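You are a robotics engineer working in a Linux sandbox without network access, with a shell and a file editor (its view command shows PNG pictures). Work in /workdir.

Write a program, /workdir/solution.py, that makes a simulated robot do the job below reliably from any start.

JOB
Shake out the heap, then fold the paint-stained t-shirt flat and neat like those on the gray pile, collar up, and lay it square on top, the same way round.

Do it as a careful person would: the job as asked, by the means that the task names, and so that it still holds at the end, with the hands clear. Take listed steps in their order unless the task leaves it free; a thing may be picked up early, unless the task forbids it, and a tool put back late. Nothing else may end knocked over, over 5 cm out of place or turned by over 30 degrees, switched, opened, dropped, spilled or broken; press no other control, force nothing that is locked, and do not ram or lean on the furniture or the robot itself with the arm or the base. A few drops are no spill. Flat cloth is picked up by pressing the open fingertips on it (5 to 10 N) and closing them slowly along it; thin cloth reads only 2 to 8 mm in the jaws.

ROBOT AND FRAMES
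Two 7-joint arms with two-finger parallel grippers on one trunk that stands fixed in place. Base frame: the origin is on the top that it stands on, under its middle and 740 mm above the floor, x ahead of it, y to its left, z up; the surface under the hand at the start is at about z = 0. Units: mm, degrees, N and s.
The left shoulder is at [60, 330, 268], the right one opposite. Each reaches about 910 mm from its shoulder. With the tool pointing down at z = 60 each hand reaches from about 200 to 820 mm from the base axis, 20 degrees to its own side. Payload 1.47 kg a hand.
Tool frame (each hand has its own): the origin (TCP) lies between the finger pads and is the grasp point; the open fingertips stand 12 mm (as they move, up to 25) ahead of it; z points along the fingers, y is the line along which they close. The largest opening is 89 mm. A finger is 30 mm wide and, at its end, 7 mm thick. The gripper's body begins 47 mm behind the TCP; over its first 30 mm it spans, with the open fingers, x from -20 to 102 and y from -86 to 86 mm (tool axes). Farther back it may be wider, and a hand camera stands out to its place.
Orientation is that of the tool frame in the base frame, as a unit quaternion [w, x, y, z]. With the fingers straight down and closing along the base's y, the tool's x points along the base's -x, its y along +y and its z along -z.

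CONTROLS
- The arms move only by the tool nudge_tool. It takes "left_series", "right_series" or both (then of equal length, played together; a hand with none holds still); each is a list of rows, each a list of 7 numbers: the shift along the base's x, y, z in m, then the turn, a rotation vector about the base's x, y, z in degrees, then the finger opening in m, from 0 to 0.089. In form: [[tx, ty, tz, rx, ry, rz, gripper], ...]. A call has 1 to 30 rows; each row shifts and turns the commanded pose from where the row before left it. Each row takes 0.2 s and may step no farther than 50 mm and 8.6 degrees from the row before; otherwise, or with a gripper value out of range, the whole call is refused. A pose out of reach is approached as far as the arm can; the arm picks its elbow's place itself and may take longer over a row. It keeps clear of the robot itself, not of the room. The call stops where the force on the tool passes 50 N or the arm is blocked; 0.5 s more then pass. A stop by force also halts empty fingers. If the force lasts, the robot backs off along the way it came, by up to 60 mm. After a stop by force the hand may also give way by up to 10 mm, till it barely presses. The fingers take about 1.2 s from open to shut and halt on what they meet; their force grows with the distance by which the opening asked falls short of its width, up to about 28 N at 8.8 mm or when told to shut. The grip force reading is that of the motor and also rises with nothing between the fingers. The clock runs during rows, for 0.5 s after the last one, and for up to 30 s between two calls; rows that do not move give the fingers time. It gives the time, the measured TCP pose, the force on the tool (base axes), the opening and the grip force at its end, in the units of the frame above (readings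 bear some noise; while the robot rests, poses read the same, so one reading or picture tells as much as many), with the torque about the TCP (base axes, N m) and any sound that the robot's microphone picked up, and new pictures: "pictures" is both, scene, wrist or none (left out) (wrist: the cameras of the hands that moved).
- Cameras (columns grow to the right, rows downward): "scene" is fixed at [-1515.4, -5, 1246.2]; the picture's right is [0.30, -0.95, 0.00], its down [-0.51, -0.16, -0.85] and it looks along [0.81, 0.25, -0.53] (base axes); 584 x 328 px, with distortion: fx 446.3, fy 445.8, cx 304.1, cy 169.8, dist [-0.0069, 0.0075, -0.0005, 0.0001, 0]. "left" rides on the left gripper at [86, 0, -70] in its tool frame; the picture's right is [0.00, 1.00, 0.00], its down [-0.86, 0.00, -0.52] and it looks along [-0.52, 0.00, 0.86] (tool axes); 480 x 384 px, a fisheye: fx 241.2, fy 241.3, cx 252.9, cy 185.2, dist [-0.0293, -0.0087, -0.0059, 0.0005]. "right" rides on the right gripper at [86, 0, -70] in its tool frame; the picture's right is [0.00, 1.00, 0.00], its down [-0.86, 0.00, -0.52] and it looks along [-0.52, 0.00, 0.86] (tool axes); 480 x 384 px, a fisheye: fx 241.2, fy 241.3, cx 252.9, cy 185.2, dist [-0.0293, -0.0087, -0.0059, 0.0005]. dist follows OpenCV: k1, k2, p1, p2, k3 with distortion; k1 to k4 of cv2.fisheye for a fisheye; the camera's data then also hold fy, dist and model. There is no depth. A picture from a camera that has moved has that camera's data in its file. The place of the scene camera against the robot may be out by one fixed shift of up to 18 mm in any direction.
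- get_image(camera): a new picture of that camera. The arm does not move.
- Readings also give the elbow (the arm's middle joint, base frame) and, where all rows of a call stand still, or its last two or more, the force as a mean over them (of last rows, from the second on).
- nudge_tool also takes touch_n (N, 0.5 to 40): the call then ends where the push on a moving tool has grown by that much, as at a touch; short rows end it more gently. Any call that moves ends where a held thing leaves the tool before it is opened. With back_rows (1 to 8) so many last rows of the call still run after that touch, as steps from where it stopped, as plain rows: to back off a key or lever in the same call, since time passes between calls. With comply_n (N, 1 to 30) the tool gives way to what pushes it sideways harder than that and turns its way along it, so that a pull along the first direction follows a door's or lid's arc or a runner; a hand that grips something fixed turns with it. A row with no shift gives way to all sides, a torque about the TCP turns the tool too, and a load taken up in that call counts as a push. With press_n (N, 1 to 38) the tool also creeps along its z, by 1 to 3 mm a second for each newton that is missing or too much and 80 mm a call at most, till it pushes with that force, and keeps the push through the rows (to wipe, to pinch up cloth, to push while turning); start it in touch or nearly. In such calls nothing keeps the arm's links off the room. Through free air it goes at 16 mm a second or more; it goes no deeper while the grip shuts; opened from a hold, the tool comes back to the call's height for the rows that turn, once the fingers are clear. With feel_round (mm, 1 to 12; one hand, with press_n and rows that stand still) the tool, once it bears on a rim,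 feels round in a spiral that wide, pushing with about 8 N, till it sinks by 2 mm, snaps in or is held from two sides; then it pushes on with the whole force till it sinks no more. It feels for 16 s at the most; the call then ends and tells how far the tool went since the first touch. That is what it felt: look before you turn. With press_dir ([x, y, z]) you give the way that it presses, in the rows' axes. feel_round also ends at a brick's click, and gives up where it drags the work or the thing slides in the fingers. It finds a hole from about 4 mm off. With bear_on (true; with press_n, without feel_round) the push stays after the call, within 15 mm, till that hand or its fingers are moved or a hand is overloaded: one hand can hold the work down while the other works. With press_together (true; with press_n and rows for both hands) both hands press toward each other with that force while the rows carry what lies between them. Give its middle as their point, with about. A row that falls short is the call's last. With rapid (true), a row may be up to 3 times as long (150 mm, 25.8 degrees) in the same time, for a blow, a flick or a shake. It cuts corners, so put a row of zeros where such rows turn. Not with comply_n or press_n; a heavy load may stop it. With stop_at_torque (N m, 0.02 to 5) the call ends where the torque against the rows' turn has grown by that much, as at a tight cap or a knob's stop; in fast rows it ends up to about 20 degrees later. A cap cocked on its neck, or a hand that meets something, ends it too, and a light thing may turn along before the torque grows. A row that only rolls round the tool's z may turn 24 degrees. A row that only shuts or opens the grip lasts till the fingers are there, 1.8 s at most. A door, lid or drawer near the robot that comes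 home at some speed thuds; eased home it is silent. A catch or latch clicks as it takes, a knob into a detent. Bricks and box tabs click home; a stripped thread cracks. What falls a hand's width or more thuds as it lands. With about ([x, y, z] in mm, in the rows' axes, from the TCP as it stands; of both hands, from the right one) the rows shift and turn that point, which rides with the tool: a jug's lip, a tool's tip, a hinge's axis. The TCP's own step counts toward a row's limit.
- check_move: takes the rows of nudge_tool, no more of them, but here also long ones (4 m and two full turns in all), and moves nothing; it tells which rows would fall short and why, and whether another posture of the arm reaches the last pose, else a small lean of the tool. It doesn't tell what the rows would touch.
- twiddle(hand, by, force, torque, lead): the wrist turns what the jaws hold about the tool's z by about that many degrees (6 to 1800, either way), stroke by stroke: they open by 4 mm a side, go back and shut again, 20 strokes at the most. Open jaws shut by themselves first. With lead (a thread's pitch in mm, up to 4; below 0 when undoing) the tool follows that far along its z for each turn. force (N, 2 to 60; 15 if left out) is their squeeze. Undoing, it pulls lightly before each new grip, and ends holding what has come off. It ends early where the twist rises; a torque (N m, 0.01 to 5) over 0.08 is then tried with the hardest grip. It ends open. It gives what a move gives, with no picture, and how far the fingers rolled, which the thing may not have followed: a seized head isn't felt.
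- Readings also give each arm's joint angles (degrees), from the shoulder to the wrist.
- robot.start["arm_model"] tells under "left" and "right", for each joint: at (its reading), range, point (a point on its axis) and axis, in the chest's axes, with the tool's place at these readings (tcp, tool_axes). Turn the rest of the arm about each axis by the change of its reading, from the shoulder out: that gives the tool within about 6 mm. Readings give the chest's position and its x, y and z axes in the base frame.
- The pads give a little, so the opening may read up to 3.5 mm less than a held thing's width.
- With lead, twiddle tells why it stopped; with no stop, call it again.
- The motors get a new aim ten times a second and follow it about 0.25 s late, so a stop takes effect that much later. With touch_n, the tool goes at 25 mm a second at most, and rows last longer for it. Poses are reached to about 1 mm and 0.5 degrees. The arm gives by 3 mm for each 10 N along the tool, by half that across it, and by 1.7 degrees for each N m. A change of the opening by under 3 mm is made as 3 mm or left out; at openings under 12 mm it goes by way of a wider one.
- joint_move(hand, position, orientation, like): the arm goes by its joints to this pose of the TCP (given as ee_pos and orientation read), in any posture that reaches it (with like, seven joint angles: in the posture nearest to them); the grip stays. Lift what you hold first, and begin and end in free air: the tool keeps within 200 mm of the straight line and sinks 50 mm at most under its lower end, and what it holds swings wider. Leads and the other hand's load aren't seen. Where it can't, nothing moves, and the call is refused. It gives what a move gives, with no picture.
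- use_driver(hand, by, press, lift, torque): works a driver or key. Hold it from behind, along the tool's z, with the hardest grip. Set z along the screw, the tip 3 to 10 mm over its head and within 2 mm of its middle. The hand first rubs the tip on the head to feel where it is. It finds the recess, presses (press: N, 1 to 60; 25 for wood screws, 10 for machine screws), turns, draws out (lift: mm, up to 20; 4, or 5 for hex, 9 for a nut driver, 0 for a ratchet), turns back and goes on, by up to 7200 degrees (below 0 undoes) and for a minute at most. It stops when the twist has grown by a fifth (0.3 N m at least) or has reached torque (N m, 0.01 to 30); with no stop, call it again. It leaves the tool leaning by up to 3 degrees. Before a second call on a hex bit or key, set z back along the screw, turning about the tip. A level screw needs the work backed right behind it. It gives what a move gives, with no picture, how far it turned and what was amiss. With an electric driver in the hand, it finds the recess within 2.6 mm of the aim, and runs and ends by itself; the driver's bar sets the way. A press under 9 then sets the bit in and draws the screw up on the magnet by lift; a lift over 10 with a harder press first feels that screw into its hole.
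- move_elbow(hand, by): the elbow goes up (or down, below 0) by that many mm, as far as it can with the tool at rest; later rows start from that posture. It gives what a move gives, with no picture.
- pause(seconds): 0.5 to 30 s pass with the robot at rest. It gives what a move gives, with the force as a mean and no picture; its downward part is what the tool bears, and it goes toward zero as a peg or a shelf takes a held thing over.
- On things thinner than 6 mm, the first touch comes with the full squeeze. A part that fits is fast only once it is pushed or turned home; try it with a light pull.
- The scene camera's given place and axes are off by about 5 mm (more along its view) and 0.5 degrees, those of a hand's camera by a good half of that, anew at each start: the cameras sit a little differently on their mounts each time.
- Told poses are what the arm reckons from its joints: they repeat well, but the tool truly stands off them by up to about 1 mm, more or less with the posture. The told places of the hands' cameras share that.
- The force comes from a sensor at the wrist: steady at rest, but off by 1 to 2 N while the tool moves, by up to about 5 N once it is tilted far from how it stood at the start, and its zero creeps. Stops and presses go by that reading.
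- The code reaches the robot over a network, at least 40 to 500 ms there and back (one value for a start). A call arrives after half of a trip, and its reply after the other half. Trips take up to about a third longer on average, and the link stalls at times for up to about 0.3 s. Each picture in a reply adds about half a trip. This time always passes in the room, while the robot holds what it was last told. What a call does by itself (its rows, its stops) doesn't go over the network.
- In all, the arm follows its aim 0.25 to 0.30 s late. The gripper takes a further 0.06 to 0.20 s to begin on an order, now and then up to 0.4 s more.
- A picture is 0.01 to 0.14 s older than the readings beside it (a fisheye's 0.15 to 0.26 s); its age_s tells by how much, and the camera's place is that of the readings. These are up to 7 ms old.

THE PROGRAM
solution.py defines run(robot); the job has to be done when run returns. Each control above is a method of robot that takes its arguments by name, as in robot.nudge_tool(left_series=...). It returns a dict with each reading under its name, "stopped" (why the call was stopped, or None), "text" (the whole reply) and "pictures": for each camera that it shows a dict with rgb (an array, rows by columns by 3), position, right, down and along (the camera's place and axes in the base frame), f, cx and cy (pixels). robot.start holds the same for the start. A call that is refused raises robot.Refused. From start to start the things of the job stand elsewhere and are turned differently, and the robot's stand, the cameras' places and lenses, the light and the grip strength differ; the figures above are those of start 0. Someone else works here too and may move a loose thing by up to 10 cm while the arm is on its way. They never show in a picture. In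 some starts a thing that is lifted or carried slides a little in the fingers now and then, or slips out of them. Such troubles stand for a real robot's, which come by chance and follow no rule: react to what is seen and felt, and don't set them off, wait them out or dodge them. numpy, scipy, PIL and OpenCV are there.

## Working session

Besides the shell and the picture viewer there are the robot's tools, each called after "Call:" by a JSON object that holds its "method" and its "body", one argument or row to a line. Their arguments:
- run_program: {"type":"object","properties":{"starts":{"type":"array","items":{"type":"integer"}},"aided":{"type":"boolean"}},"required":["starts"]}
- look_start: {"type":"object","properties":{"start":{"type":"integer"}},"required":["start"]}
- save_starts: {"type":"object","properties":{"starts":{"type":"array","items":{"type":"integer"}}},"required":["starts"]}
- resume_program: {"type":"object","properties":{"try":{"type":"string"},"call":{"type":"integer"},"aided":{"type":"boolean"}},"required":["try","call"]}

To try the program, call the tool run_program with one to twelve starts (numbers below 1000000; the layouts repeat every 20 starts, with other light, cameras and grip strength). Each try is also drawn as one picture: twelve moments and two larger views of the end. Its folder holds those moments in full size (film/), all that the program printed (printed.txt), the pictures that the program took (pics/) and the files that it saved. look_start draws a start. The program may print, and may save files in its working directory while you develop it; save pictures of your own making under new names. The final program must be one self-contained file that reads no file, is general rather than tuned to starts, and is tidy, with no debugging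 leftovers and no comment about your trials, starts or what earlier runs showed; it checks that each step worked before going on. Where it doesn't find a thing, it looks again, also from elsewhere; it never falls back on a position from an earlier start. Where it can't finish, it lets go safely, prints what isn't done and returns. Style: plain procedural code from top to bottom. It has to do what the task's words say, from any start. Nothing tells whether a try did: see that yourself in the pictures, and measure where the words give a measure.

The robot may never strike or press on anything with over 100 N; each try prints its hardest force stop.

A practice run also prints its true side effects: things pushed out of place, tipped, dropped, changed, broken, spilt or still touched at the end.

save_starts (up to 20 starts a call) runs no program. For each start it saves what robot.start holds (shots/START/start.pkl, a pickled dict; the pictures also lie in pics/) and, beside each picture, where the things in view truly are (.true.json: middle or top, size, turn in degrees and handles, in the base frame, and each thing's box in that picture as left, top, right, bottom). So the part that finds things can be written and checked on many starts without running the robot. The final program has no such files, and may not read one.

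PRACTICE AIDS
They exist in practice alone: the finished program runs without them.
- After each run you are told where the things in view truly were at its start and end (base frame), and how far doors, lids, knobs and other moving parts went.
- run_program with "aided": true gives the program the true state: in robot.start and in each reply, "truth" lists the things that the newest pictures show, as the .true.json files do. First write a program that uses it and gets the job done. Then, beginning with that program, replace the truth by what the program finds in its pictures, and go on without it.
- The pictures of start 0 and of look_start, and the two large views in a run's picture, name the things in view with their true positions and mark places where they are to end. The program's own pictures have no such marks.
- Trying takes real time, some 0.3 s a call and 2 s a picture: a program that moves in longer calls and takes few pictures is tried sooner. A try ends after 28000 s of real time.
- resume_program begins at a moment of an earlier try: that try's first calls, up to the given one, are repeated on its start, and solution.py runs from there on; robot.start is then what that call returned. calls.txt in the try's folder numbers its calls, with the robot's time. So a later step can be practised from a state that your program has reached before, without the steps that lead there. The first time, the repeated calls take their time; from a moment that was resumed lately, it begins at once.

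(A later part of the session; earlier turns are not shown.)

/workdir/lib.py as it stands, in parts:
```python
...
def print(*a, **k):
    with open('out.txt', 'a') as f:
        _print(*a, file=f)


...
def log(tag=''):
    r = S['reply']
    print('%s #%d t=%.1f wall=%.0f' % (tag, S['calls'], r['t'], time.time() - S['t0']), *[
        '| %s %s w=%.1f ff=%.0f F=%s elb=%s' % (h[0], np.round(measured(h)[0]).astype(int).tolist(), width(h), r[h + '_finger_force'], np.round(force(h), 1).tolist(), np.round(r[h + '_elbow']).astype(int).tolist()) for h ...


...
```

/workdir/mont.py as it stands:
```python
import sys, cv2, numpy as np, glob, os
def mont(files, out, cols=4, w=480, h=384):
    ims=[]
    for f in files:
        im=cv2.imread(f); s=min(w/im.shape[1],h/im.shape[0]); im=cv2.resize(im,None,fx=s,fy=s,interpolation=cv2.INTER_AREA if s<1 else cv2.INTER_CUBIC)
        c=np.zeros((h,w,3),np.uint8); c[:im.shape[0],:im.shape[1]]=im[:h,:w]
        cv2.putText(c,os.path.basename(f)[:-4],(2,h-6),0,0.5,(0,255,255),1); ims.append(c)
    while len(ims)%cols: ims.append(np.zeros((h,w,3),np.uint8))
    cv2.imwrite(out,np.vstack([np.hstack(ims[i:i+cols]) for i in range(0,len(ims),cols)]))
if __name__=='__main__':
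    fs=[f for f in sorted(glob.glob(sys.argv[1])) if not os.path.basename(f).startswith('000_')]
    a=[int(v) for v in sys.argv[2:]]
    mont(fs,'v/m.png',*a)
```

Call:
{"method": "run_program", "body": {
  "starts": [0,1,2,3,5,6,9,10,11,13,16,19],
  "aided": true
}}

```text
start 0: the program ran to its end; ended at 71 s after 22 calls; force stops 0; side effects: sh tee is still touched; picture: runs/007_start0/film.png
truly, at the start (base frame, mm): paint-stained t-shirt middle [230.0, 40.0, 40.0], its own corners (two of the hem, then the upper outer ends) [[167.0, -87.0, 2.0], [223.0, 41.0, 1.0], [291.0, -59.0, 2.0], [146.0, -16.0, 1.0]], the middle of its top edge [267.0, 177.0, 2.0], 13% lying open; folded gray t-shirt middle [423.0, 487.0, 38.0], turned 80.0 degrees; folded gray t-shirt middle [426.0, 490.0, 19.0], turned 79.0 degrees; shirt board middle [422.0, 491.0, 5.0], turned 80.0 degrees
truly, at the end (base frame, mm): paint-stained t-shirt middle [345.0, -40.0, 172.0], its own corners (two of the hem, then the upper outer ends) [[369.0, 33.0, 35.0], [349.0, 336.0, 302.0], [403.0, 101.0, 1.0], [349.0, -338.0, 289.0]], the middle of its top edge [374.0, -207.0, 4.0], 18% lying open; folded gray t-shirt middle [423.0, 487.0, 38.0], turned 80.0 degrees; folded gray t-shirt middle [426.0, 490.0, 19.0], turned 79.0 degrees; shirt board middle [422.0, 491.0, 5.0], turned 80.0 degrees

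start 1: the program crashed; ended at 49 s after 14 calls; force stops 0; side effects: sh tee is still touched; picture: runs/007_start1/film.png
truly, at the start (base frame, mm): paint-stained t-shirt middle [230.0, 40.0, 40.0], its own corners (two of the hem, then the upper outer ends) [[289.0, -88.0, 2.0], [225.0, 35.0, 1.0], [346.0, 25.0, 2.0], [221.0, -61.0, 1.0]], the middle of its top edge [147.0, 155.0, 2.0], 13% lying open; folded gray t-shirt middle [412.0, 409.0, 38.0], turned 93.0 degrees; folded gray t-shirt middle [415.0, 412.0, 19.0], turned 92.0 degrees; shirt board middle [410.0, 413.0, 5.0], turned 93.0 degrees
truly, at the end (base frame, mm): paint-stained t-shirt middle [514.0, 44.0, 515.0], its own corners (two of the hem, then the upper outer ends) [[427.0, 108.0, 317.0], [533.0, 42.0, 129.0], [495.0, 59.0, 298.0], [505.0, 54.0, 822.0]], the middle of its top edge [530.0, 120.0, 645.0], 9% lying open; folded gray t-shirt middle [412.0, 409.0, 38.0], turned 93.0 degrees; folded gray t-shirt middle [415.0, 412.0, 19.0], turned 92.0 degrees
Traceback (most recent call last):
  File "solution.py", line 445, in run
    move(right=[at((470, -340, 480), 0, 30), at(z=400)], left=at((400, 150, 500), -20, 12)); log('laid')
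    ~~~~^^^^^^^^^^^^^^^^^^^^^^^^^^^^^^^^^^^^^^^^^^^^^^^^^^^^^^^^^^^^^^^^^^^^^^^^^^^^^^^^^^^
  File "solution.py", line 105, in move
    keep_off_wall(poses['right'])
    ~~~~~~~~~~~~~^^^^^^^^^^^^^^^^
  File "solution.py", line 211, in keep_off_wall
    S['reply'] = S['robot'].joint_move(hand='right', position=place.tolist(), orientation=[w, x, y, z], like=postures[best].tolist())
                 ~~~~~~~~~~~~~~~~~~~~~^^^^^^^^^^^^^^^^^^^^^^^^^^^^^^^^^^^^^^^^^^^^^^^^^^^^^^^^^^^^^^^^^^^^^^^^^^^^^^^^^^^^^^^^^^^^^^^
Refused: it found no way there; nothing moved

start 2: the program ran to its end; ended at 75 s after 22 calls; force stops 0; side effects: sh tee is still touched; picture: runs/007_start2/film.png
truly, at the start (base frame, mm): paint-stained t-shirt middle [230.0, 40.0, 40.0], its own corners (two of the hem, then the upper outer ends) [[118.0, 126.0, 2.0], [232.0, 47.0, 1.0], [121.0, 0.0, 2.0], [191.0, 134.0, 1.0]], the middle of its top edge [357.0, -23.0, 2.0], 13% lying open; folded gray t-shirt middle [413.0, 337.0, 38.0], turned 98.0 degrees; folded gray t-shirt middle [415.0, 340.0, 19.0], turned 97.0 degrees; shirt board middle [411.0, 340.0, 5.0], turned 98.0 degrees
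truly, at the end (base frame, mm): paint-stained t-shirt middle [330.0, -50.0, 209.0], its own corners (two of the hem, then the upper outer ends) [[346.0, -338.0, 309.0], [346.0, -69.0, 14.0], [346.0, 331.0, 309.0], [305.0, -245.0, 1.0]], the middle of its top edge [334.0, 106.0, 57.0], 13% lying open; folded gray t-shirt middle [413.0, 337.0, 38.0], turned 98.0 degrees; folded gray t-shirt middle [415.0, 340.0, 19.0], turned 97.0 degrees; shirt board middle [411.0, 340.0, 5.0], turned 98.0 degrees

start 3: the program ran to its end; ended at 72 s after 23 calls; force stops 0; side effects: sh tee is still touched; picture: runs/007_start3/film.png
truly, at the start (base frame, mm): paint-stained t-shirt middle [230.0, 40.0, 40.0], its own corners (two of the hem, then the upper outer ends) [[90.0, 62.0, 2.0], [228.0, 47.0, 1.0], [153.0, -48.0, 2.0], [151.0, 104.0, 1.0]], the middle of its top edge [372.0, 45.0, 2.0], 13% lying open; folded gray t-shirt middle [413.0, 452.0, 38.0], turned 110.0 degrees; folded gray t-shirt middle [414.0, 455.0, 19.0], turned 109.0 degrees; shirt board middle [410.0, 454.0, 5.0], turned 110.0 degrees
truly, at the end (base frame, mm): paint-stained t-shirt middle [360.0, -197.0, 61.0], its own corners (two of the hem, then the upper outer ends) [[348.0, -337.0, 309.0], [317.0, -263.0, 2.0], [365.0, 138.0, 7.0], [343.0, -274.0, 1.0]], the middle of its top edge [500.0, -47.0, 2.0], 22% lying open; folded gray t-shirt middle [413.0, 452.0, 38.0], turned 110.0 degrees; folded gray t-shirt middle [414.0, 455.0, 19.0], turned 109.0 degrees; shirt board middle [410.0, 454.0, 5.0], turned 110.0 degrees

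start 5: the program ran to its end; ended at 75 s after 22 calls; force stops 0; side effects: sh tee is still touched; picture: runs/007_start5/film.png
truly, at the start (base frame, mm): paint-stained t-shirt middle [230.0, 40.0, 40.0], its own corners (two of the hem, then the upper outer ends) [[134.0, 144.0, 2.0], [233.0, 46.0, 1.0], [115.0, 19.0, 2.0], [208.0, 139.0, 1.0]], the middle of its top edge [344.0, -44.0, 2.0], 13% lying open; folded gray t-shirt middle [425.0, 461.0, 38.0], turned 94.0 degrees; folded gray t-shirt middle [427.0, 464.0, 19.0], turned 92.0 degrees; shirt board middle [423.0, 464.0, 5.0], turned 93.0 degrees
truly, at the end (base frame, mm): paint-stained t-shirt middle [342.0, 7.0, 165.0], its own corners (two of the hem, then the upper outer ends) [[321.0, -340.0, 294.0], [394.0, 12.0, 230.0], [338.0, 331.0, 322.0], [405.0, -118.0, 1.0]], the middle of its top edge [355.0, 214.0, 2.0], 21% lying open; folded gray t-shirt middle [425.0, 461.0, 38.0], turned 94.0 degrees; folded gray t-shirt middle [427.0, 464.0, 19.0], turned 92.0 degrees; shirt board middle [423.0, 464.0, 5.0], turned 93.0 degrees

start 6: the program ran to its end; ended at 80 s after 22 calls; force stops 0; side effects: sh tee is still touched; picture: runs/007_start6/film.png
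truly, at the start (base frame, mm): paint-stained t-shirt middle [230.0, 40.0, 40.0], its own corners (two of the hem, then the upper outer ends) [[268.0, -96.0, 2.0], [224.0, 36.0, 1.0], [342.0, 7.0, 2.0], [205.0, -58.0, 1.0]], the middle of its top edge [167.0, 167.0, 2.0], 13% lying open; folded gray t-shirt middle [428.0, 471.0, 38.0], turned 97.0 degrees; folded gray t-shirt middle [431.0, 474.0, 19.0], turned 96.0 degrees; shirt board middle [426.0, 474.0, 5.0], turned 96.0 degrees
truly, at the end (base frame, mm): paint-stained t-shirt middle [349.0, -11.0, 190.0], its own corners (two of the hem, then the upper outer ends) [[306.0, 54.0, 2.0], [331.0, 329.0, 271.0], [422.0, 152.0, 1.0], [326.0, -338.0, 303.0]], the middle of its top edge [358.0, -188.0, 37.0], 19% lying open; folded gray t-shirt middle [428.0, 471.0, 38.0], turned 97.0 degrees; folded gray t-shirt middle [431.0, 474.0, 19.0], turned 96.0 degrees; shirt board middle [426.0, 474.0, 5.0], turned 96.0 degrees

start 9: the program ran to its end; ended at 75 s after 23 calls; force stops 0; side effects: sh tee is still touched; picture: runs/007_start9/film.png
truly, at the start (base frame, mm): paint-stained t-shirt middle [230.0, 40.0, 40.0], its own corners (two of the hem, then the upper outer ends) [[211.0, 180.0, 2.0], [236.0, 44.0, 1.0], [124.0, 89.0, 2.0], [268.0, 134.0, 1.0]], the middle of its top edge [275.0, -94.0, 2.0], 13% lying open; folded gray t-shirt middle [463.0, 458.0, 38.0], turned 94.0 degrees; folded gray t-shirt middle [465.0, 461.0, 19.0], turned 92.0 degrees; shirt board middle [461.0, 461.0, 5.0], turned 93.0 degrees
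truly, at the end (base frame, mm): paint-stained t-shirt middle [348.0, 79.0, 262.0], its own corners (two of the hem, then the upper outer ends) [[322.0, 148.0, 140.0], [309.0, 378.0, 233.0], [333.0, 353.0, 298.0], [338.0, -302.0, 307.0]], the middle of its top edge [360.0, 39.0, 174.0], 16% lying open; folded gray t-shirt middle [463.0, 458.0, 38.0], turned 94.0 degrees; folded gray t-shirt middle [465.0, 461.0, 19.0], turned 92.0 degrees; shirt board middle [461.0, 461.0, 5.0], turned 93.0 degrees

start 10: the program ran to its end; ended at 74 s after 23 calls; force stops 0; side effects: sh tee is still touched; picture: runs/007_start10/film.png
truly, at the start (base frame, mm): paint-stained t-shirt middle [230.0, 40.0, 40.0], its own corners (two of the hem, then the upper outer ends) [[94.0, 0.0, 2.0], [226.0, 46.0, 1.0], [198.0, -72.0, 2.0], [131.0, 64.0, 1.0]], the middle of its top edge [356.0, 105.0, 2.0], 13% lying open; folded gray t-shirt middle [429.0, 507.0, 38.0], turned 106.0 degrees; folded gray t-shirt middle [431.0, 511.0, 19.0], turned 105.0 degrees; shirt board middle [426.0, 510.0, 5.0], turned 105.0 degrees
truly, at the end (base frame, mm): paint-stained t-shirt middle [348.0, 53.0, 216.0], its own corners (two of the hem, then the upper outer ends) [[363.0, -337.0, 310.0], [395.0, 33.0, 237.0], [327.0, 330.0, 236.0], [382.0, 49.0, 1.0]], the middle of its top edge [367.0, 316.0, 243.0], 15% lying open; folded gray t-shirt middle [429.0, 507.0, 38.0], turned 106.0 degrees; folded gray t-shirt middle [431.0, 511.0, 19.0], turned 105.0 degrees; shirt board middle [426.0, 510.0, 5.0], turned 105.0 degrees

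start 11: the program ran to its end; ended at 80 s after 22 calls; force stops 0; side effects: sh tee is still touched; picture: runs/007_start11/film.png
truly, at the start (base frame, mm): paint-stained t-shirt middle [230.0, 40.0, 40.0], its own corners (two of the hem, then the upper outer ends) [[371.0, 24.0, 2.0], [232.0, 33.0, 1.0], [303.0, 131.0, 2.0], [311.0, -20.0, 1.0]], the middle of its top edge [89.0, 29.0, 2.0], 13% lying open; folded gray t-shirt middle [415.0, 498.0, 38.0], turned 80.0 degrees; folded gray t-shirt middle [418.0, 500.0, 19.0], turned 79.0 degrees; shirt board middle [413.0, 501.0, 5.0], turned 80.0 degrees
truly, at the end (base frame, mm): paint-stained t-shirt middle [346.0, -20.0, 142.0], its own corners (two of the hem, then the upper outer ends) [[328.0, 330.0, 305.0], [338.0, 42.0, 2.0], [330.0, -338.0, 310.0], [455.0, 156.0, 1.0]], the middle of its top edge [393.0, -204.0, 2.0], 23% lying open; folded gray t-shirt middle [415.0, 498.0, 38.0], turned 80.0 degrees; folded gray t-shirt middle [418.0, 500.0, 19.0], turned 79.0 degrees; shirt board middle [413.0, 501.0, 5.0], turned 80.0 degrees

start 13: the program ran to its end; ended at 81 s after 23 calls; force stops 0; side effects: sh tee is still touched; picture: runs/007_start13/film.png
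truly, at the start (base frame, mm): paint-stained t-shirt middle [230.0, 40.0, 40.0], its own corners (two of the hem, then the upper outer ends) [[365.0, -1.0, 2.0], [231.0, 33.0, 1.0], [318.0, 116.0, 2.0], [299.0, -34.0, 1.0]], the middle of its top edge [89.0, 55.0, 2.0], 13% lying open; folded gray t-shirt middle [440.0, 365.0, 38.0], turned 104.0 degrees; folded gray t-shirt middle [442.0, 368.0, 19.0], turned 103.0 degrees; shirt board middle [438.0, 368.0, 5.0], turned 104.0 degrees
truly, at the end (base frame, mm): paint-stained t-shirt middle [339.0, -33.0, 188.0], its own corners (two of the hem, then the upper outer ends) [[319.0, 331.0, 309.0], [359.0, 109.0, 2.0], [338.0, -265.0, 228.0], [404.0, 55.0, 1.0]], the middle of its top edge [358.0, -281.0, 117.0], 17% lying open; folded gray t-shirt middle [440.0, 365.0, 38.0], turned 104.0 degrees; folded gray t-shirt middle [442.0, 368.0, 19.0], turned 103.0 degrees; shirt board middle [438.0, 368.0, 5.0], turned 104.0 degrees

start 16: the program ran to its end; ended at 75 s after 22 calls; force stops 0; side effects: sh tee is still touched; picture: runs/007_start16/film.png
truly, at the start (base frame, mm): paint-stained t-shirt middle [230.0, 40.0, 40.0], its own corners (two of the hem, then the upper outer ends) [[265.0, 177.0, 2.0], [237.0, 41.0, 1.0], [150.0, 125.0, 2.0], [301.0, 113.0, 1.0]], the middle of its top edge [222.0, -101.0, 2.0], 13% lying open; folded gray t-shirt middle [421.0, 405.0, 38.0], turned 92.0 degrees; folded gray t-shirt middle [423.0, 408.0, 19.0], turned 91.0 degrees; shirt board middle [419.0, 408.0, 5.0], turned 91.0 degrees
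truly, at the end (base frame, mm): paint-stained t-shirt middle [349.0, 26.0, 177.0], its own corners (two of the hem, then the upper outer ends) [[352.0, -339.0, 315.0], [371.0, -75.0, 12.0], [309.0, 330.0, 313.0], [441.0, -52.0, 1.0]], the middle of its top edge [362.0, 260.0, 72.0], 19% lying open; folded gray t-shirt middle [421.0, 405.0, 38.0], turned 92.0 degrees; folded gray t-shirt middle [423.0, 408.0, 19.0], turned 91.0 degrees; shirt board middle [419.0, 408.0, 5.0], turned 91.0 degrees

start 19: the program crashed; ended at 48 s after 14 calls; force stops 0; side effects: sh tee is still touched; picture: runs/007_start19/film.png
truly, at the start (base frame, mm): paint-stained t-shirt middle [230.0, 40.0, 40.0], its own corners (two of the hem, then the upper outer ends) [[103.0, -22.0, 2.0], [225.0, 45.0, 1.0], [217.0, -76.0, 2.0], [129.0, 47.0, 1.0]], the middle of its top edge [343.0, 125.0, 2.0], 13% lying open; folded gray t-shirt middle [405.0, 369.0, 38.0], turned 99.0 degrees; folded gray t-shirt middle [407.0, 372.0, 19.0], turned 98.0 degrees; shirt board middle [403.0, 372.0, 5.0], turned 98.0 degrees
truly, at the end (base frame, mm): paint-stained t-shirt middle [521.0, 43.0, 505.0], its own corners (two of the hem, then the upper outer ends) [[605.0, 58.0, 631.0], [487.0, 74.0, 778.0], [473.0, 95.0, 296.0], [569.0, 138.0, 251.0]], the middle of its top edge [457.0, -40.0, 244.0], 8% lying open; folded gray t-shirt middle [405.0, 369.0, 38.0], turned 99.0 degrees; folded gray t-shirt middle [407.0, 372.0, 19.0], turned 98.0 degrees; shirt board middle [403.0, 372.0, 5.0], turned 98.0 degrees
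Traceback (most recent call last):
  File "solution.py", line 445, in run
    move(right=[at((470, -340, 480), 0, 30), at(z=400)], left=at((400, 150, 500), -20, 12)); log('laid')
    ~~~~^^^^^^^^^^^^^^^^^^^^^^^^^^^^^^^^^^^^^^^^^^^^^^^^^^^^^^^^^^^^^^^^^^^^^^^^^^^^^^^^^^^
  File "solution.py", line 105, in move
    keep_off_wall(poses['right'])
    ~~~~~~~~~~~~~^^^^^^^^^^^^^^^^
  File "solution.py", line 211, in keep_off_wall
    S['reply'] = S['robot'].joint_move(hand='right', position=place.tolist(), orientation=[w, x, y, z], like=postures[best].tolist())
                 ~~~~~~~~~~~~~~~~~~~~~^^^^^^^^^^^^^^^^^^^^^^^^^^^^^^^^^^^^^^^^^^^^^^^^^^^^^^^^^^^^^^^^^^^^^^^^^^^^^^^^^^^^^^^^^^^^^^^
Refused: it found no way there; nothing moved
```

```bash
cd /workdir; cat runs/007_start0/out.txt; for d in runs/007_*; do echo $d $(grep -E '^(rim|E1)' $d/out.txt | sed -E 's/.*\| l [^w]*(w=[0-9.]*).*\| r [^w]*(w=[0-9.]*).*/\1 \2/') $(grep -E '^(E2|laid)' $d/out.txt | tail -2| sed -E 's/.*(wall=[0-9]*) \| l [^w]*(w=[0-9.]*).*\| r [^w]*(w=[0-9.]*).*/\1 \2 \3/'); grep -E 'OFF|WALL' $d/out.txt | cut -c1-160; done
```

```text
   truth [[167, -87, 2], [223, 41, 1], [291, -59, 2], [146, -16, 1]] neck [267, 177, 2] open 0.13 top 131.0
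   truth [[167, -87, 2], [223, 41, 1], [291, -59, 2], [146, -16, 1]] neck [267, 177, 2] open 0.13 top 131.0
   truth [[167, -87, 2], [223, 41, 1], [291, -59, 2], [146, -16, 1]] neck [267, 177, 2] open 0.13 top 131.0
pile [437. 489. 297. 369.  81.]
   swivel 2 [-2. 23. 43.] [564. 563. 559.] err 1.0
rim #5 t=12.4 wall=410 | l [319, 21, 149] w=7.6 ff=26 F=[0.0, -0.1, -1.0] elb=[62, 307, 565] | r [480, -330, 600] w=88.8 ff=0 F=[0.0, 0.3, 0.3] elb=[-31, -304, 550]
up #6 t=16.6 wall=713 | l [449, 99, 930] w=7.6 ff=26 F=[1.6, 1.6, -1.3] elb=[72, 318, 565] | r [480, -330, 600] w=88.8 ff=0 F=[0.1, 0.0, 0.4] elb=[-31, -304, 550]
shaken #7 t=20.2 wall=979 | l [450, 100, 929] w=7.6 ff=26 F=[1.3, 2.0, -1.2] elb=[71, 319, 565] | r [480, -330, 600] w=88.8 ff=0 F=[0.1, 0.4, 0.3] elb=[-31, -304, 550]
laid #8 t=28.2 wall=1325 | l [430, -101, 398] w=88.3 ff=0 F=[0.6, 0.5, -0.1] elb=[133, 257, 547] | r [480, -330, 600] w=88.8 ff=0 F=[0.1, 0.3, 0.3] elb=[-31, -304, 550]
look #9 t=31.7 wall=1332 | l [401, 399, 400] w=88.3 ff=0 F=[0.1, 0.3, 0.2] elb=[-13, 361, 555] | r [400, -50, 500] w=88.8 ff=0 F=[-0.2, -0.1, 0.2] elb=[41, -297, 563]
   truth [[445, -251, 2], [417, -278, 46], [478, -348, 1], [443, -43, 1]] neck [510, -252, 2] open 0.21 top 89.0
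E1 #11 t=39.5 wall=1521 | l [401, 399, 400] w=88.3 ff=0 F=[-0.1, 0.2, -0.3] elb=[-13, 361, 555] | r [428, -26, 149] w=4.3 ff=28 F=[0.1, -0.1, -0.2] elb=[146, -295, 551]
   OFF right [ -2.  -2. -24.] None []
up #12 t=44.6 wall=1683 | l [401, 399, 400] w=88.3 ff=0 F=[0.2, -0.1, 0.0] elb=[-13, 361, 555] | r [498, 28, 876] w=4.3 ff=28 F=[0.2, 0.3, -0.9] elb=[166, -250, 534]
shaken #13 t=49.2 wall=1791 | l [401, 399, 400] w=88.3 ff=0 F=[0.2, -0.2, -0.2] elb=[-13, 360, 555] | r [499, 27, 877] w=4.3 ff=28 F=[0.4, 0.1, -1.0] elb=[144, -284, 550]
laid #14 t=52.6 wall=1883 | l [401, 149, 500] w=88.3 ff=0 F=[0.1, 0.2, 0.1] elb=[13, 345, 562] | r [469, -341, 401] w=4.3 ff=27 F=[-0.1, -0.1, -0.3] elb=[-65, -285, 535]
   truth [[429, -213, 51], [521, -104, 3], [406, -256, 1], [488, -336, 364]] neck [474, -332, 60] open 0.16 top 403.0
E2 #16 t=61.0 wall=2072 | l [492, -109, 150] w=4.3 ff=28 F=[-0.1, -0.3, -0.1] elb=[217, 203, 487] | r [470, -342, 401] w=4.3 ff=28 F=[0.1, -0.1, -0.1] elb=[-64, -285, 535]
both #17 t=65.0 wall=2159 | l [581, 328, 740] w=4.0 ff=28 F=[1.0, -1.9, -0.4] elb=[66, 335, 566] | r [580, -340, 741] w=4.3 ff=28 F=[0.5, 2.9, -0.2] elb=[65, -321, 566]
shaken #18 t=68.2 wall=2210 | l [581, 328, 740] w=4.0 ff=28 F=[1.3, -1.8, 0.0] elb=[66, 336, 566] | r [579, -340, 740] w=4.3 ff=28 F=[0.5, 2.9, -0.1] elb=[64, -319, 565]
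   truth [[647, 44, 457], [611, 336, 728], [573, 116, 297], [616, -333, 718]] neck [607, -213, 382] open 0.16 top 767.0
laid #20 t=71.2 wall=2252 | l [331, 329, 330] w=4.0 ff=28 F=[0.6, -2.2, -0.8] elb=[-183, 365, 437] | r [329, -341, 330] w=4.3 ff=28 F=[0.9, 2.1, 0.1] elb=[-177, -262, 435]
   truth [[369, 33, 36], [349, 336, 302], [403, 101, 1], [348, -338, 290]] neck [376, -206, 2] open 0.18 top 336.0
   truth [[369, 32, 35], [349, 336, 302], [403, 101, 1], [349, -338, 290]] neck [376, -207, 3] open 0.18 top 336.0
runs/007_start0 w=7.6 w=88.8 w=88.3 w=4.3 wall=2072 w=4.3 w=4.3 wall=2252 w=4.0 w=4.3
   OFF right [ -2.  -2. -24.] None []
runs/007_start1 w=6.4 w=88.7 w=88.7 w=4.3 wall=1101 w=88.7 w=88.7
   OFF right [ -1.  -2. -22.] None []
runs/007_start10 w=10.1 w=88.9 w=88.5 w=4.5 wall=2061 w=5.2 w=4.9 wall=2270 w=5.2 w=4.9
   OFF right [ -3.  -1. -23.] None []
runs/007_start11 w=4.5 w=88.8 w=88.8 w=4.5 wall=1866 w=4.0 w=4.0 wall=2103 w=4.0 w=4.0
   OFF right [ -2.  -2. -24.] None []
runs/007_start13 w=4.4 w=88.9 w=88.9 w=4.4 wall=2019 w=4.8 w=4.4 wall=2244 w=4.4 w=4.4
   OFF right [ -2.  -0. -24.] None []
runs/007_start16 w=6.4 w=88.8 w=88.8 w=4.0 wall=2163 w=5.2 w=4.0 wall=2333 w=5.2 w=4.0
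   OFF right [ -2.  -1. -23.] None []
runs/007_start19 w=10.4 w=88.8 w=88.8 w=6.4 wall=1342 w=88.8 w=88.8
   OFF right [ -1.  -2. -23.] None []
runs/007_start2 w=8.8 w=88.9 w=88.9 w=7.9 wall=2150 w=5.3 w=7.7 wall=2302 w=5.3 w=8.4
   OFF right [ -2.  -1. -22.] None []
runs/007_start3 w=7.7 w=88.7 w=88.7 w=7.1 wall=1879 w=0.0 w=7.1 wall=2175 w=0.0 w=7.1
   OFF right [ -1.  -1. -24.] None []
   OFF left [  2. 228. -92.] None []
   OFF right [ 29. 360. 468.] None []
   OFF left [ -57. -255. -391.] None []
   OFF right [-72. 190.   0.] None []
runs/007_start5 w=8.4 w=88.9 w=88.9 w=4.5 wall=2070 w=3.8 w=4.5 wall=2218 w=3.8 w=4.9
   OFF right [ -1.  -1. -24.] None []
runs/007_start6 w=6.5 w=88.8 w=88.8 w=4.8 wall=2151 w=4.3 w=4.8 wall=2322 w=4.3 w=4.8
   OFF right [ -1.  -1. -24.] None []
runs/007_start9 w=0.0 w=88.8 w=88.8 w=6.3 wall=1669 w=8.0 w=5.2 wall=2064 w=6.7 w=2.1
   OFF left [-0. -0. -0.] stopped in row 26 (left hand): the held thing left the tool; the commanded pose is now the measured one ['stopped in row 26 (left hand
   OFF right [ 1. -0.  1.] stopped in row 26 (left hand): the held thing left the tool; the commanded pose is now the measured one ['stopped in row 26 (left han
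   OFF right [ -3.  -2. -24.] None []
   OFF left [ -1. -20.  -2.] None []
   OFF right [-2. 23.  4.] None []
   OFF left [ 0. 18.  2.] None []
   OFF right [  2. -21.  -2.] None []
```

```bash
cd /workdir; python3 -c "
from mont import *
fs=[]
for i in (0,2,3,5,6,11):
    fs+=sorted(glob.glob(f'runs/007_start{i}/d*tip*.png'))
mont(fs,'v/m.png',3,650,320)"
```

```text
(no output)
```

View /workdir/v/m.png

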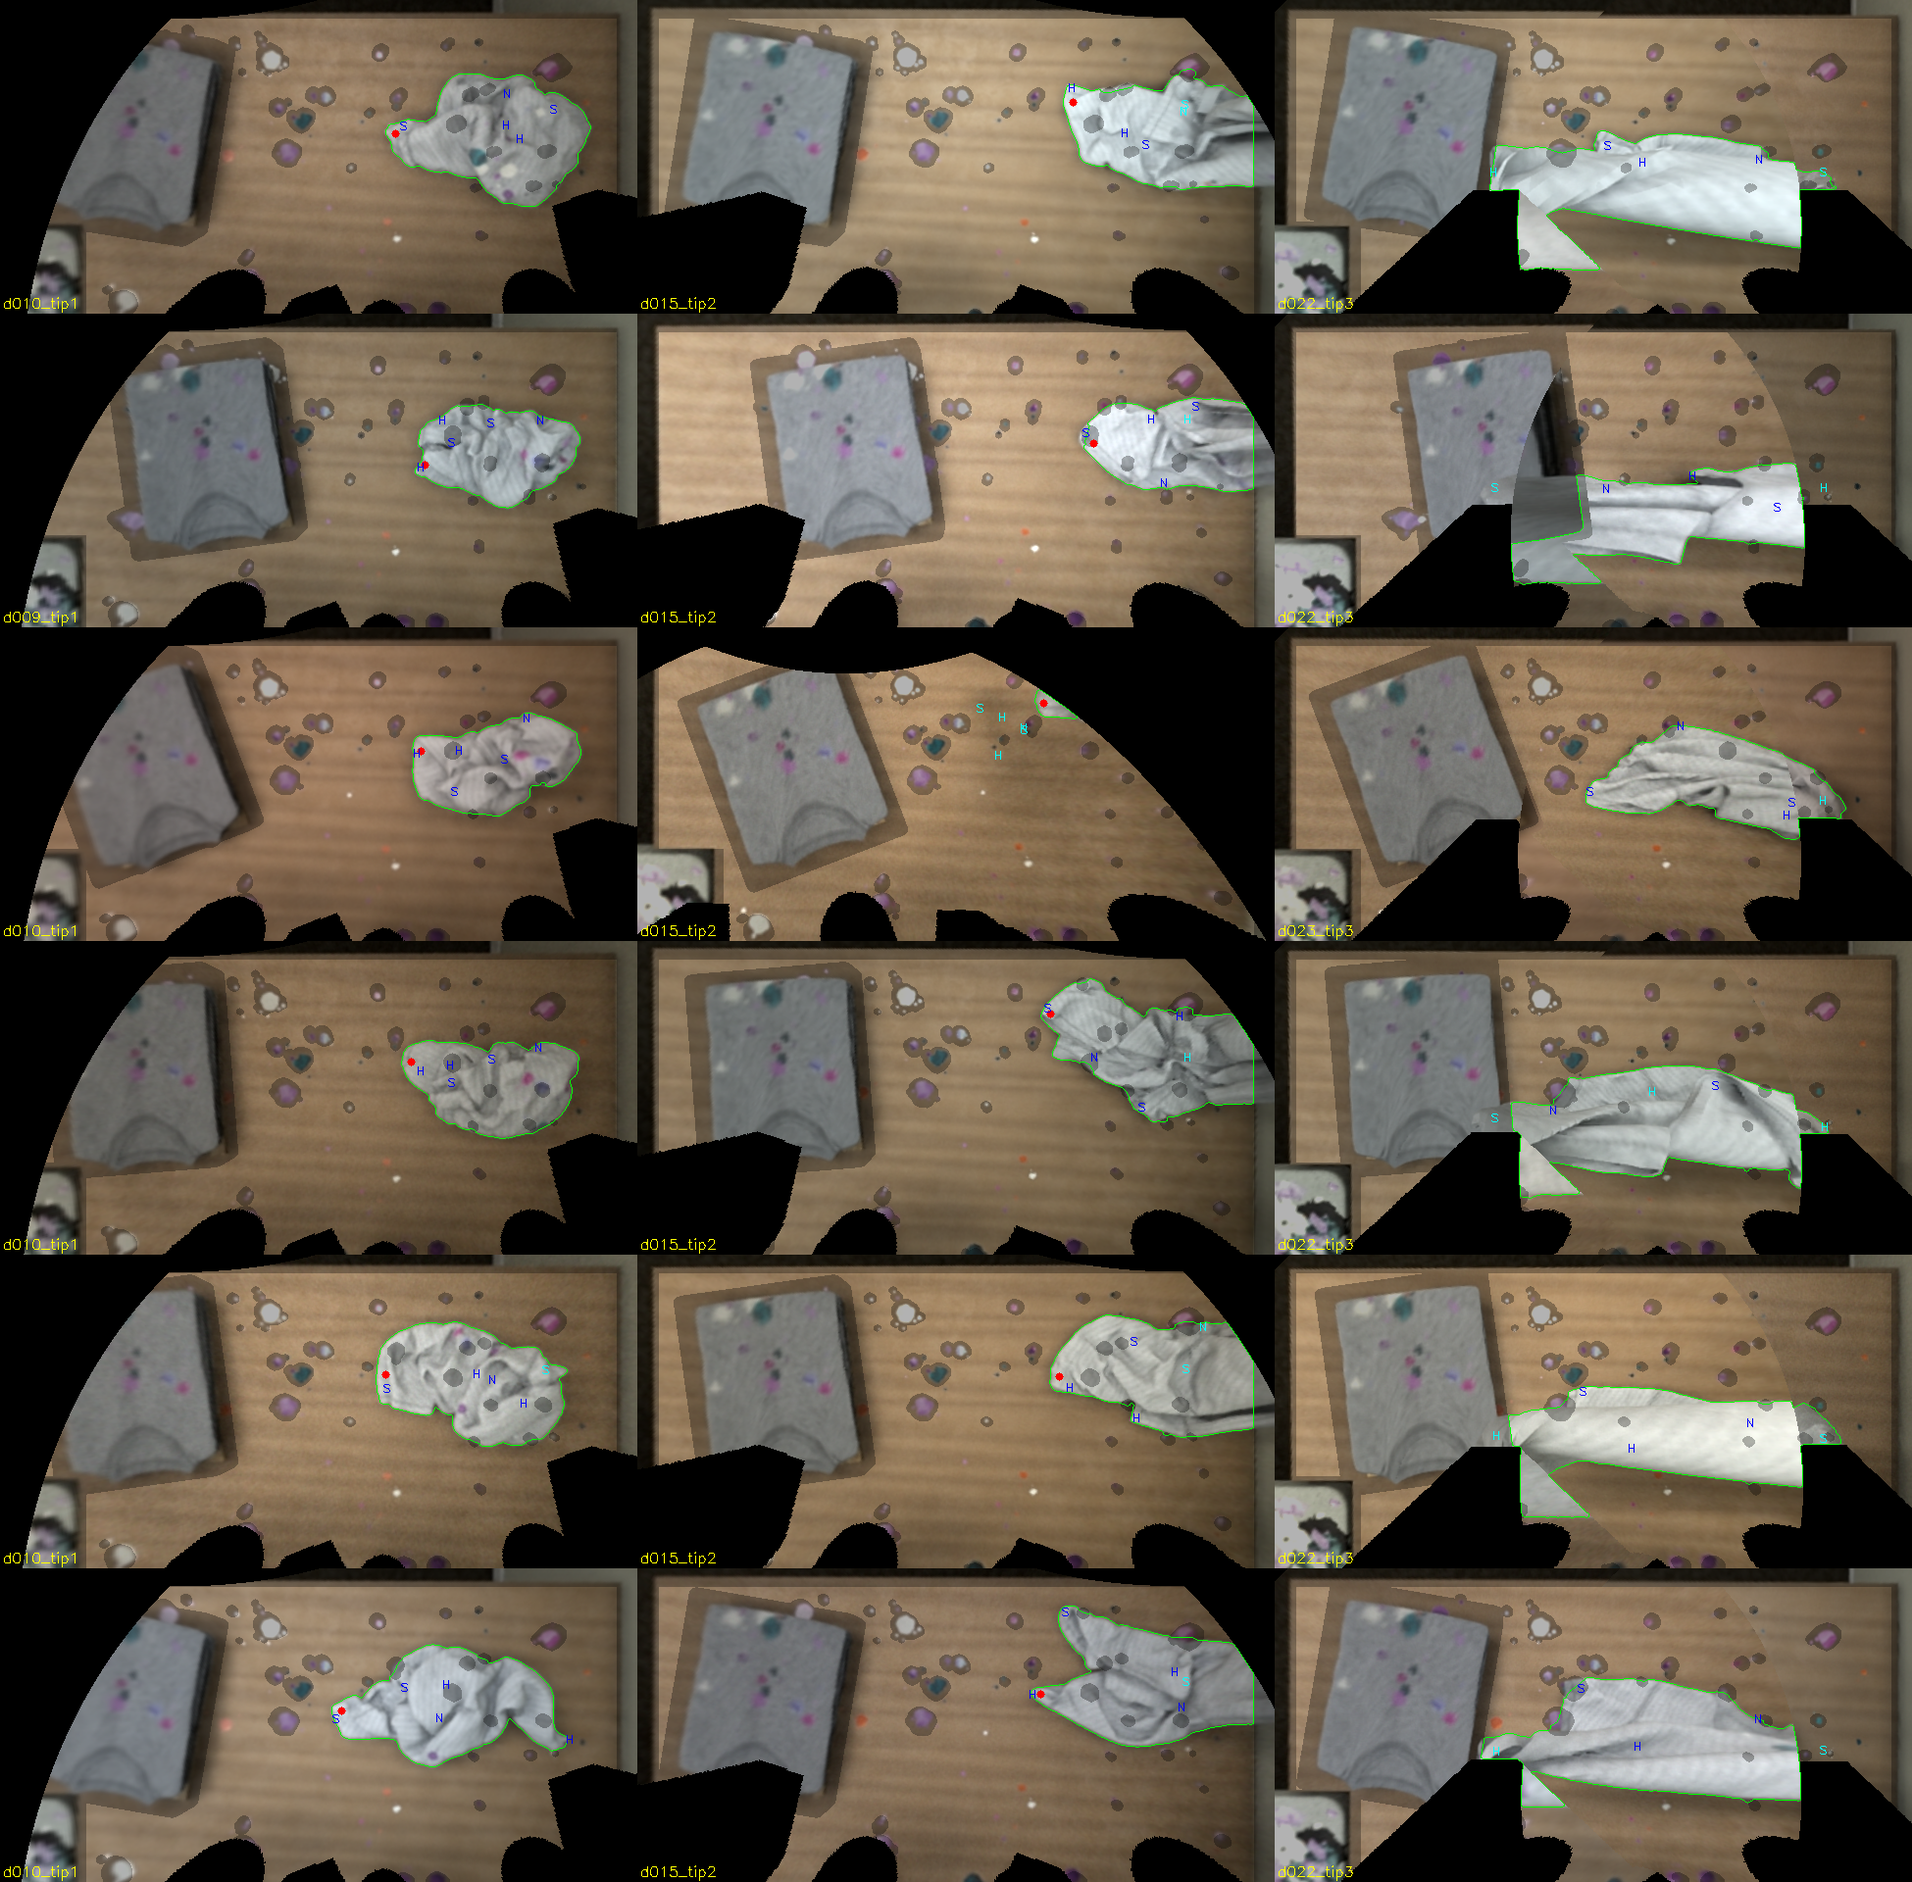

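```bash
cd /workdir; grep -v truth runs/007_start3/out.txt | sed -n 7,16p | cut -c1-200; python3 - <<'EOF'
import json
L=[json.loads(l) for l in open('/workdir/runs/007_start3/log.jsonl')]
for r in L[12:16]:
    print(r['call'], r.get('t'), r.get('right_joint angles'), r.get('right_ee_pos'), [k for k in r if not k.startswith(('left','right','chest'))])
print(L[14]['text'][-500:])
EOF
grep -v truth runs/007_start9/out.txt | sed -n 2,8p | cut -c1-200; cat runs/007_start3/calls.txt | tr '\n' ';'; python3 -c "
from mont import *
fs=[sorted(glob.glob(f'runs/007_start{i}/pics/*scene.png'))[-1] for i in (0,2,5,11,13,16)]
mont(fs,'v/m.png',3,584,328)"
```

```text
look #9 t=31.8 wall=1042 | l [402, 398, 400] w=88.7 ff=0 F=[0.3, 0.2, 0.0] elb=[-10, 351, 557] | r [400, -50, 500] w=88.7 ff=0 F=[0.0, 0.1, -0.1] elb=[36, -290, 562]
E1 #11 t=39.8 wall=1286 | l [402, 398, 400] w=88.7 ff=0 F=[0.3, 0.1, 0.0] elb=[-10, 351, 557] | r [446, -80, 149] w=7.1 ff=19 F=[-0.1, -0.6, -0.9] elb=[130, -306, 556]
   OFF right [ -1.  -1. -24.] None []
up #12 t=44.3 wall=1460 | l [402, 398, 400] w=88.7 ff=0 F=[0.1, 0.3, 0.0] elb=[-10, 351, 557] | r [499, 29, 876] w=7.1 ff=20 F=[-0.2, 0.1, -1.3] elb=[174, -236, 527]
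shaken #13 t=49.8 wall=1620 | l [402, 398, 400] w=88.7 ff=0 F=[0.1, 0.1, 0.1] elb=[-10, 351, 557] | r [499, 29, 876] w=7.1 ff=19 F=[-0.1, 0.0, -1.4] elb=[179, -181, 497]
   OFF left [  2. 228. -92.] None []
   OFF right [ 29. 360. 468.] None []
laid #14 t=51.5 wall=1662 | l [402, 378, 408] w=88.7 ff=0 F=[0.0, 0.5, 0.2] elb=[-14, 351, 555] | r [499, 20, 868] w=7.1 ff=19 F=[-0.4, 0.3, -1.2] elb=[178, -171, 491]
E2 #16 t=59.4 wall=1879 | l [546, -50, 149] w=0.0 ff=22 F=[0.1, 0.4, -0.2] elb=[224, 214, 487] | r [499, 20, 868] w=7.1 ff=19 F=[-0.1, 0.1, -1.0] elb=[178, -171, 490]
   OFF left [ -57. -255. -391.] None []
12 44.3 [25.4, 21.5, 43.6, 20.9, -35.2, 59.7, 7.6] [499.0, 28.9, 875.9] ['stopped', 'text', 't', 'truth', 'call', 'pose']
13 49.8 [42.1, 31.2, 35.9, 0.4, -40.7, 63.4, 2.7] [498.6, 28.7, 876.3] ['stopped', 'text', 't', 'truth', 'call', 'pose']
14 51.5 [44.9, 32.9, 34.3, -4.2, -41.8, 66.6, 1.7] [498.6, 20.4, 868.1] ['stopped', 'text', 't', 'truth', 'call', 'pose']
15 None None None ['stopped', 'text', 'taken', 'truth', 'call', 'pose']
ight_finger_force: 19.3
right_joint angles: [44.9, 32.9, 34.3, -4.2, -41.8, 66.6, 1.7]
right_elbow: [178.0, -171.1, 490.9]
right hand out of reach, approached as far as the arm can: row 1 (row 1: joint 4 at its end (1 is at the shoulder); short by 33.0 mm and 4.0 degrees)
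left joints allow a turn about the tool's z of: [240.0, -190.0]
right joints allow a turn about the tool's z of: [170.0, -170.0]
chest position: [0.1, -0.1, 267.8]
chest axes: [[1.0, 0.0, 0.0], [0.0, 1.0, 0.0], [0.0, 0.0, 1.0]]
pile [460. 457. 379. 292.   3.]
   OFF left [-0. -0. -0.] stopped in row 26 (left hand): the held thing left the tool; the commanded pose is now the measured one ['stopped in row 26 (left hand): the held thing left the tool; the com
   OFF right [ 1. -0.  1.] stopped in row 26 (left hand): the held thing left the tool; the commanded pose is now the measured one ['stopped in row 26 (left hand): the held thing left the tool; the co
rim #5 t=12.4 wall=310 | l [323, 51, 150] w=0.0 ff=19 F=[0.1, 0.0, -0.3] elb=[49, 320, 565] | r [481, -330, 601] w=88.8 ff=0 F=[-0.1, -0.4, 0.1] elb=[-24, -270, 547]
up #6 t=16.7 wall=368 | l [450, 100, 929] w=0.0 ff=18 F=[-0.3, -0.2, -0.2] elb=[72, 318, 565] | r [481, -330, 601] w=88.8 ff=0 F=[-0.1, -0.4, 0.1] elb=[-24, -270, 547]
shaken #7 t=20.3 wall=374 | l [450, 99, 929] w=0.0 ff=19 F=[-0.1, 0.0, 0.1] elb=[73, 318, 565] | r [481, -331, 601] w=88.8 ff=0 F=[-0.1, -0.2, -0.1] elb=[-24, -270, 547]
laid #8 t=27.8 wall=390 | l [430, -101, 400] w=88.8 ff=0 F=[0.0, 0.1, 0.0] elb=[134, 257, 547] | r [481, -330, 601] w=88.8 ff=0 F=[-0.1, -0.1, 0.3] elb=[-24, -270, 547]
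1 3.2 s nudge_tool;2 3.4 s get_image;3 3.5 s get_image;4 5.4 s joint_move;5 12.8 s nudge_tool;6 17.1 s nudge_tool;7 20.8 s nudge_tool;8 28.2 s nudge_tool;9 31.8 s nudge_tool;10 31.9 s get_image;11 39.8 s nudge_tool;12 44.3 s nudge_tool;13 49.8 s nudge_tool;14 51.5 s nudge_tool;15 51.6 s get_image;16 59.4 s nudge_tool;17 61.5 s nudge_tool;18 66.7 s nudge_tool;19 66.8 s get_image;20 68.2 s joint_move;21 71.2 s nudge_tool;22 71.3 s get_image;23 71.5 s get_image;
```

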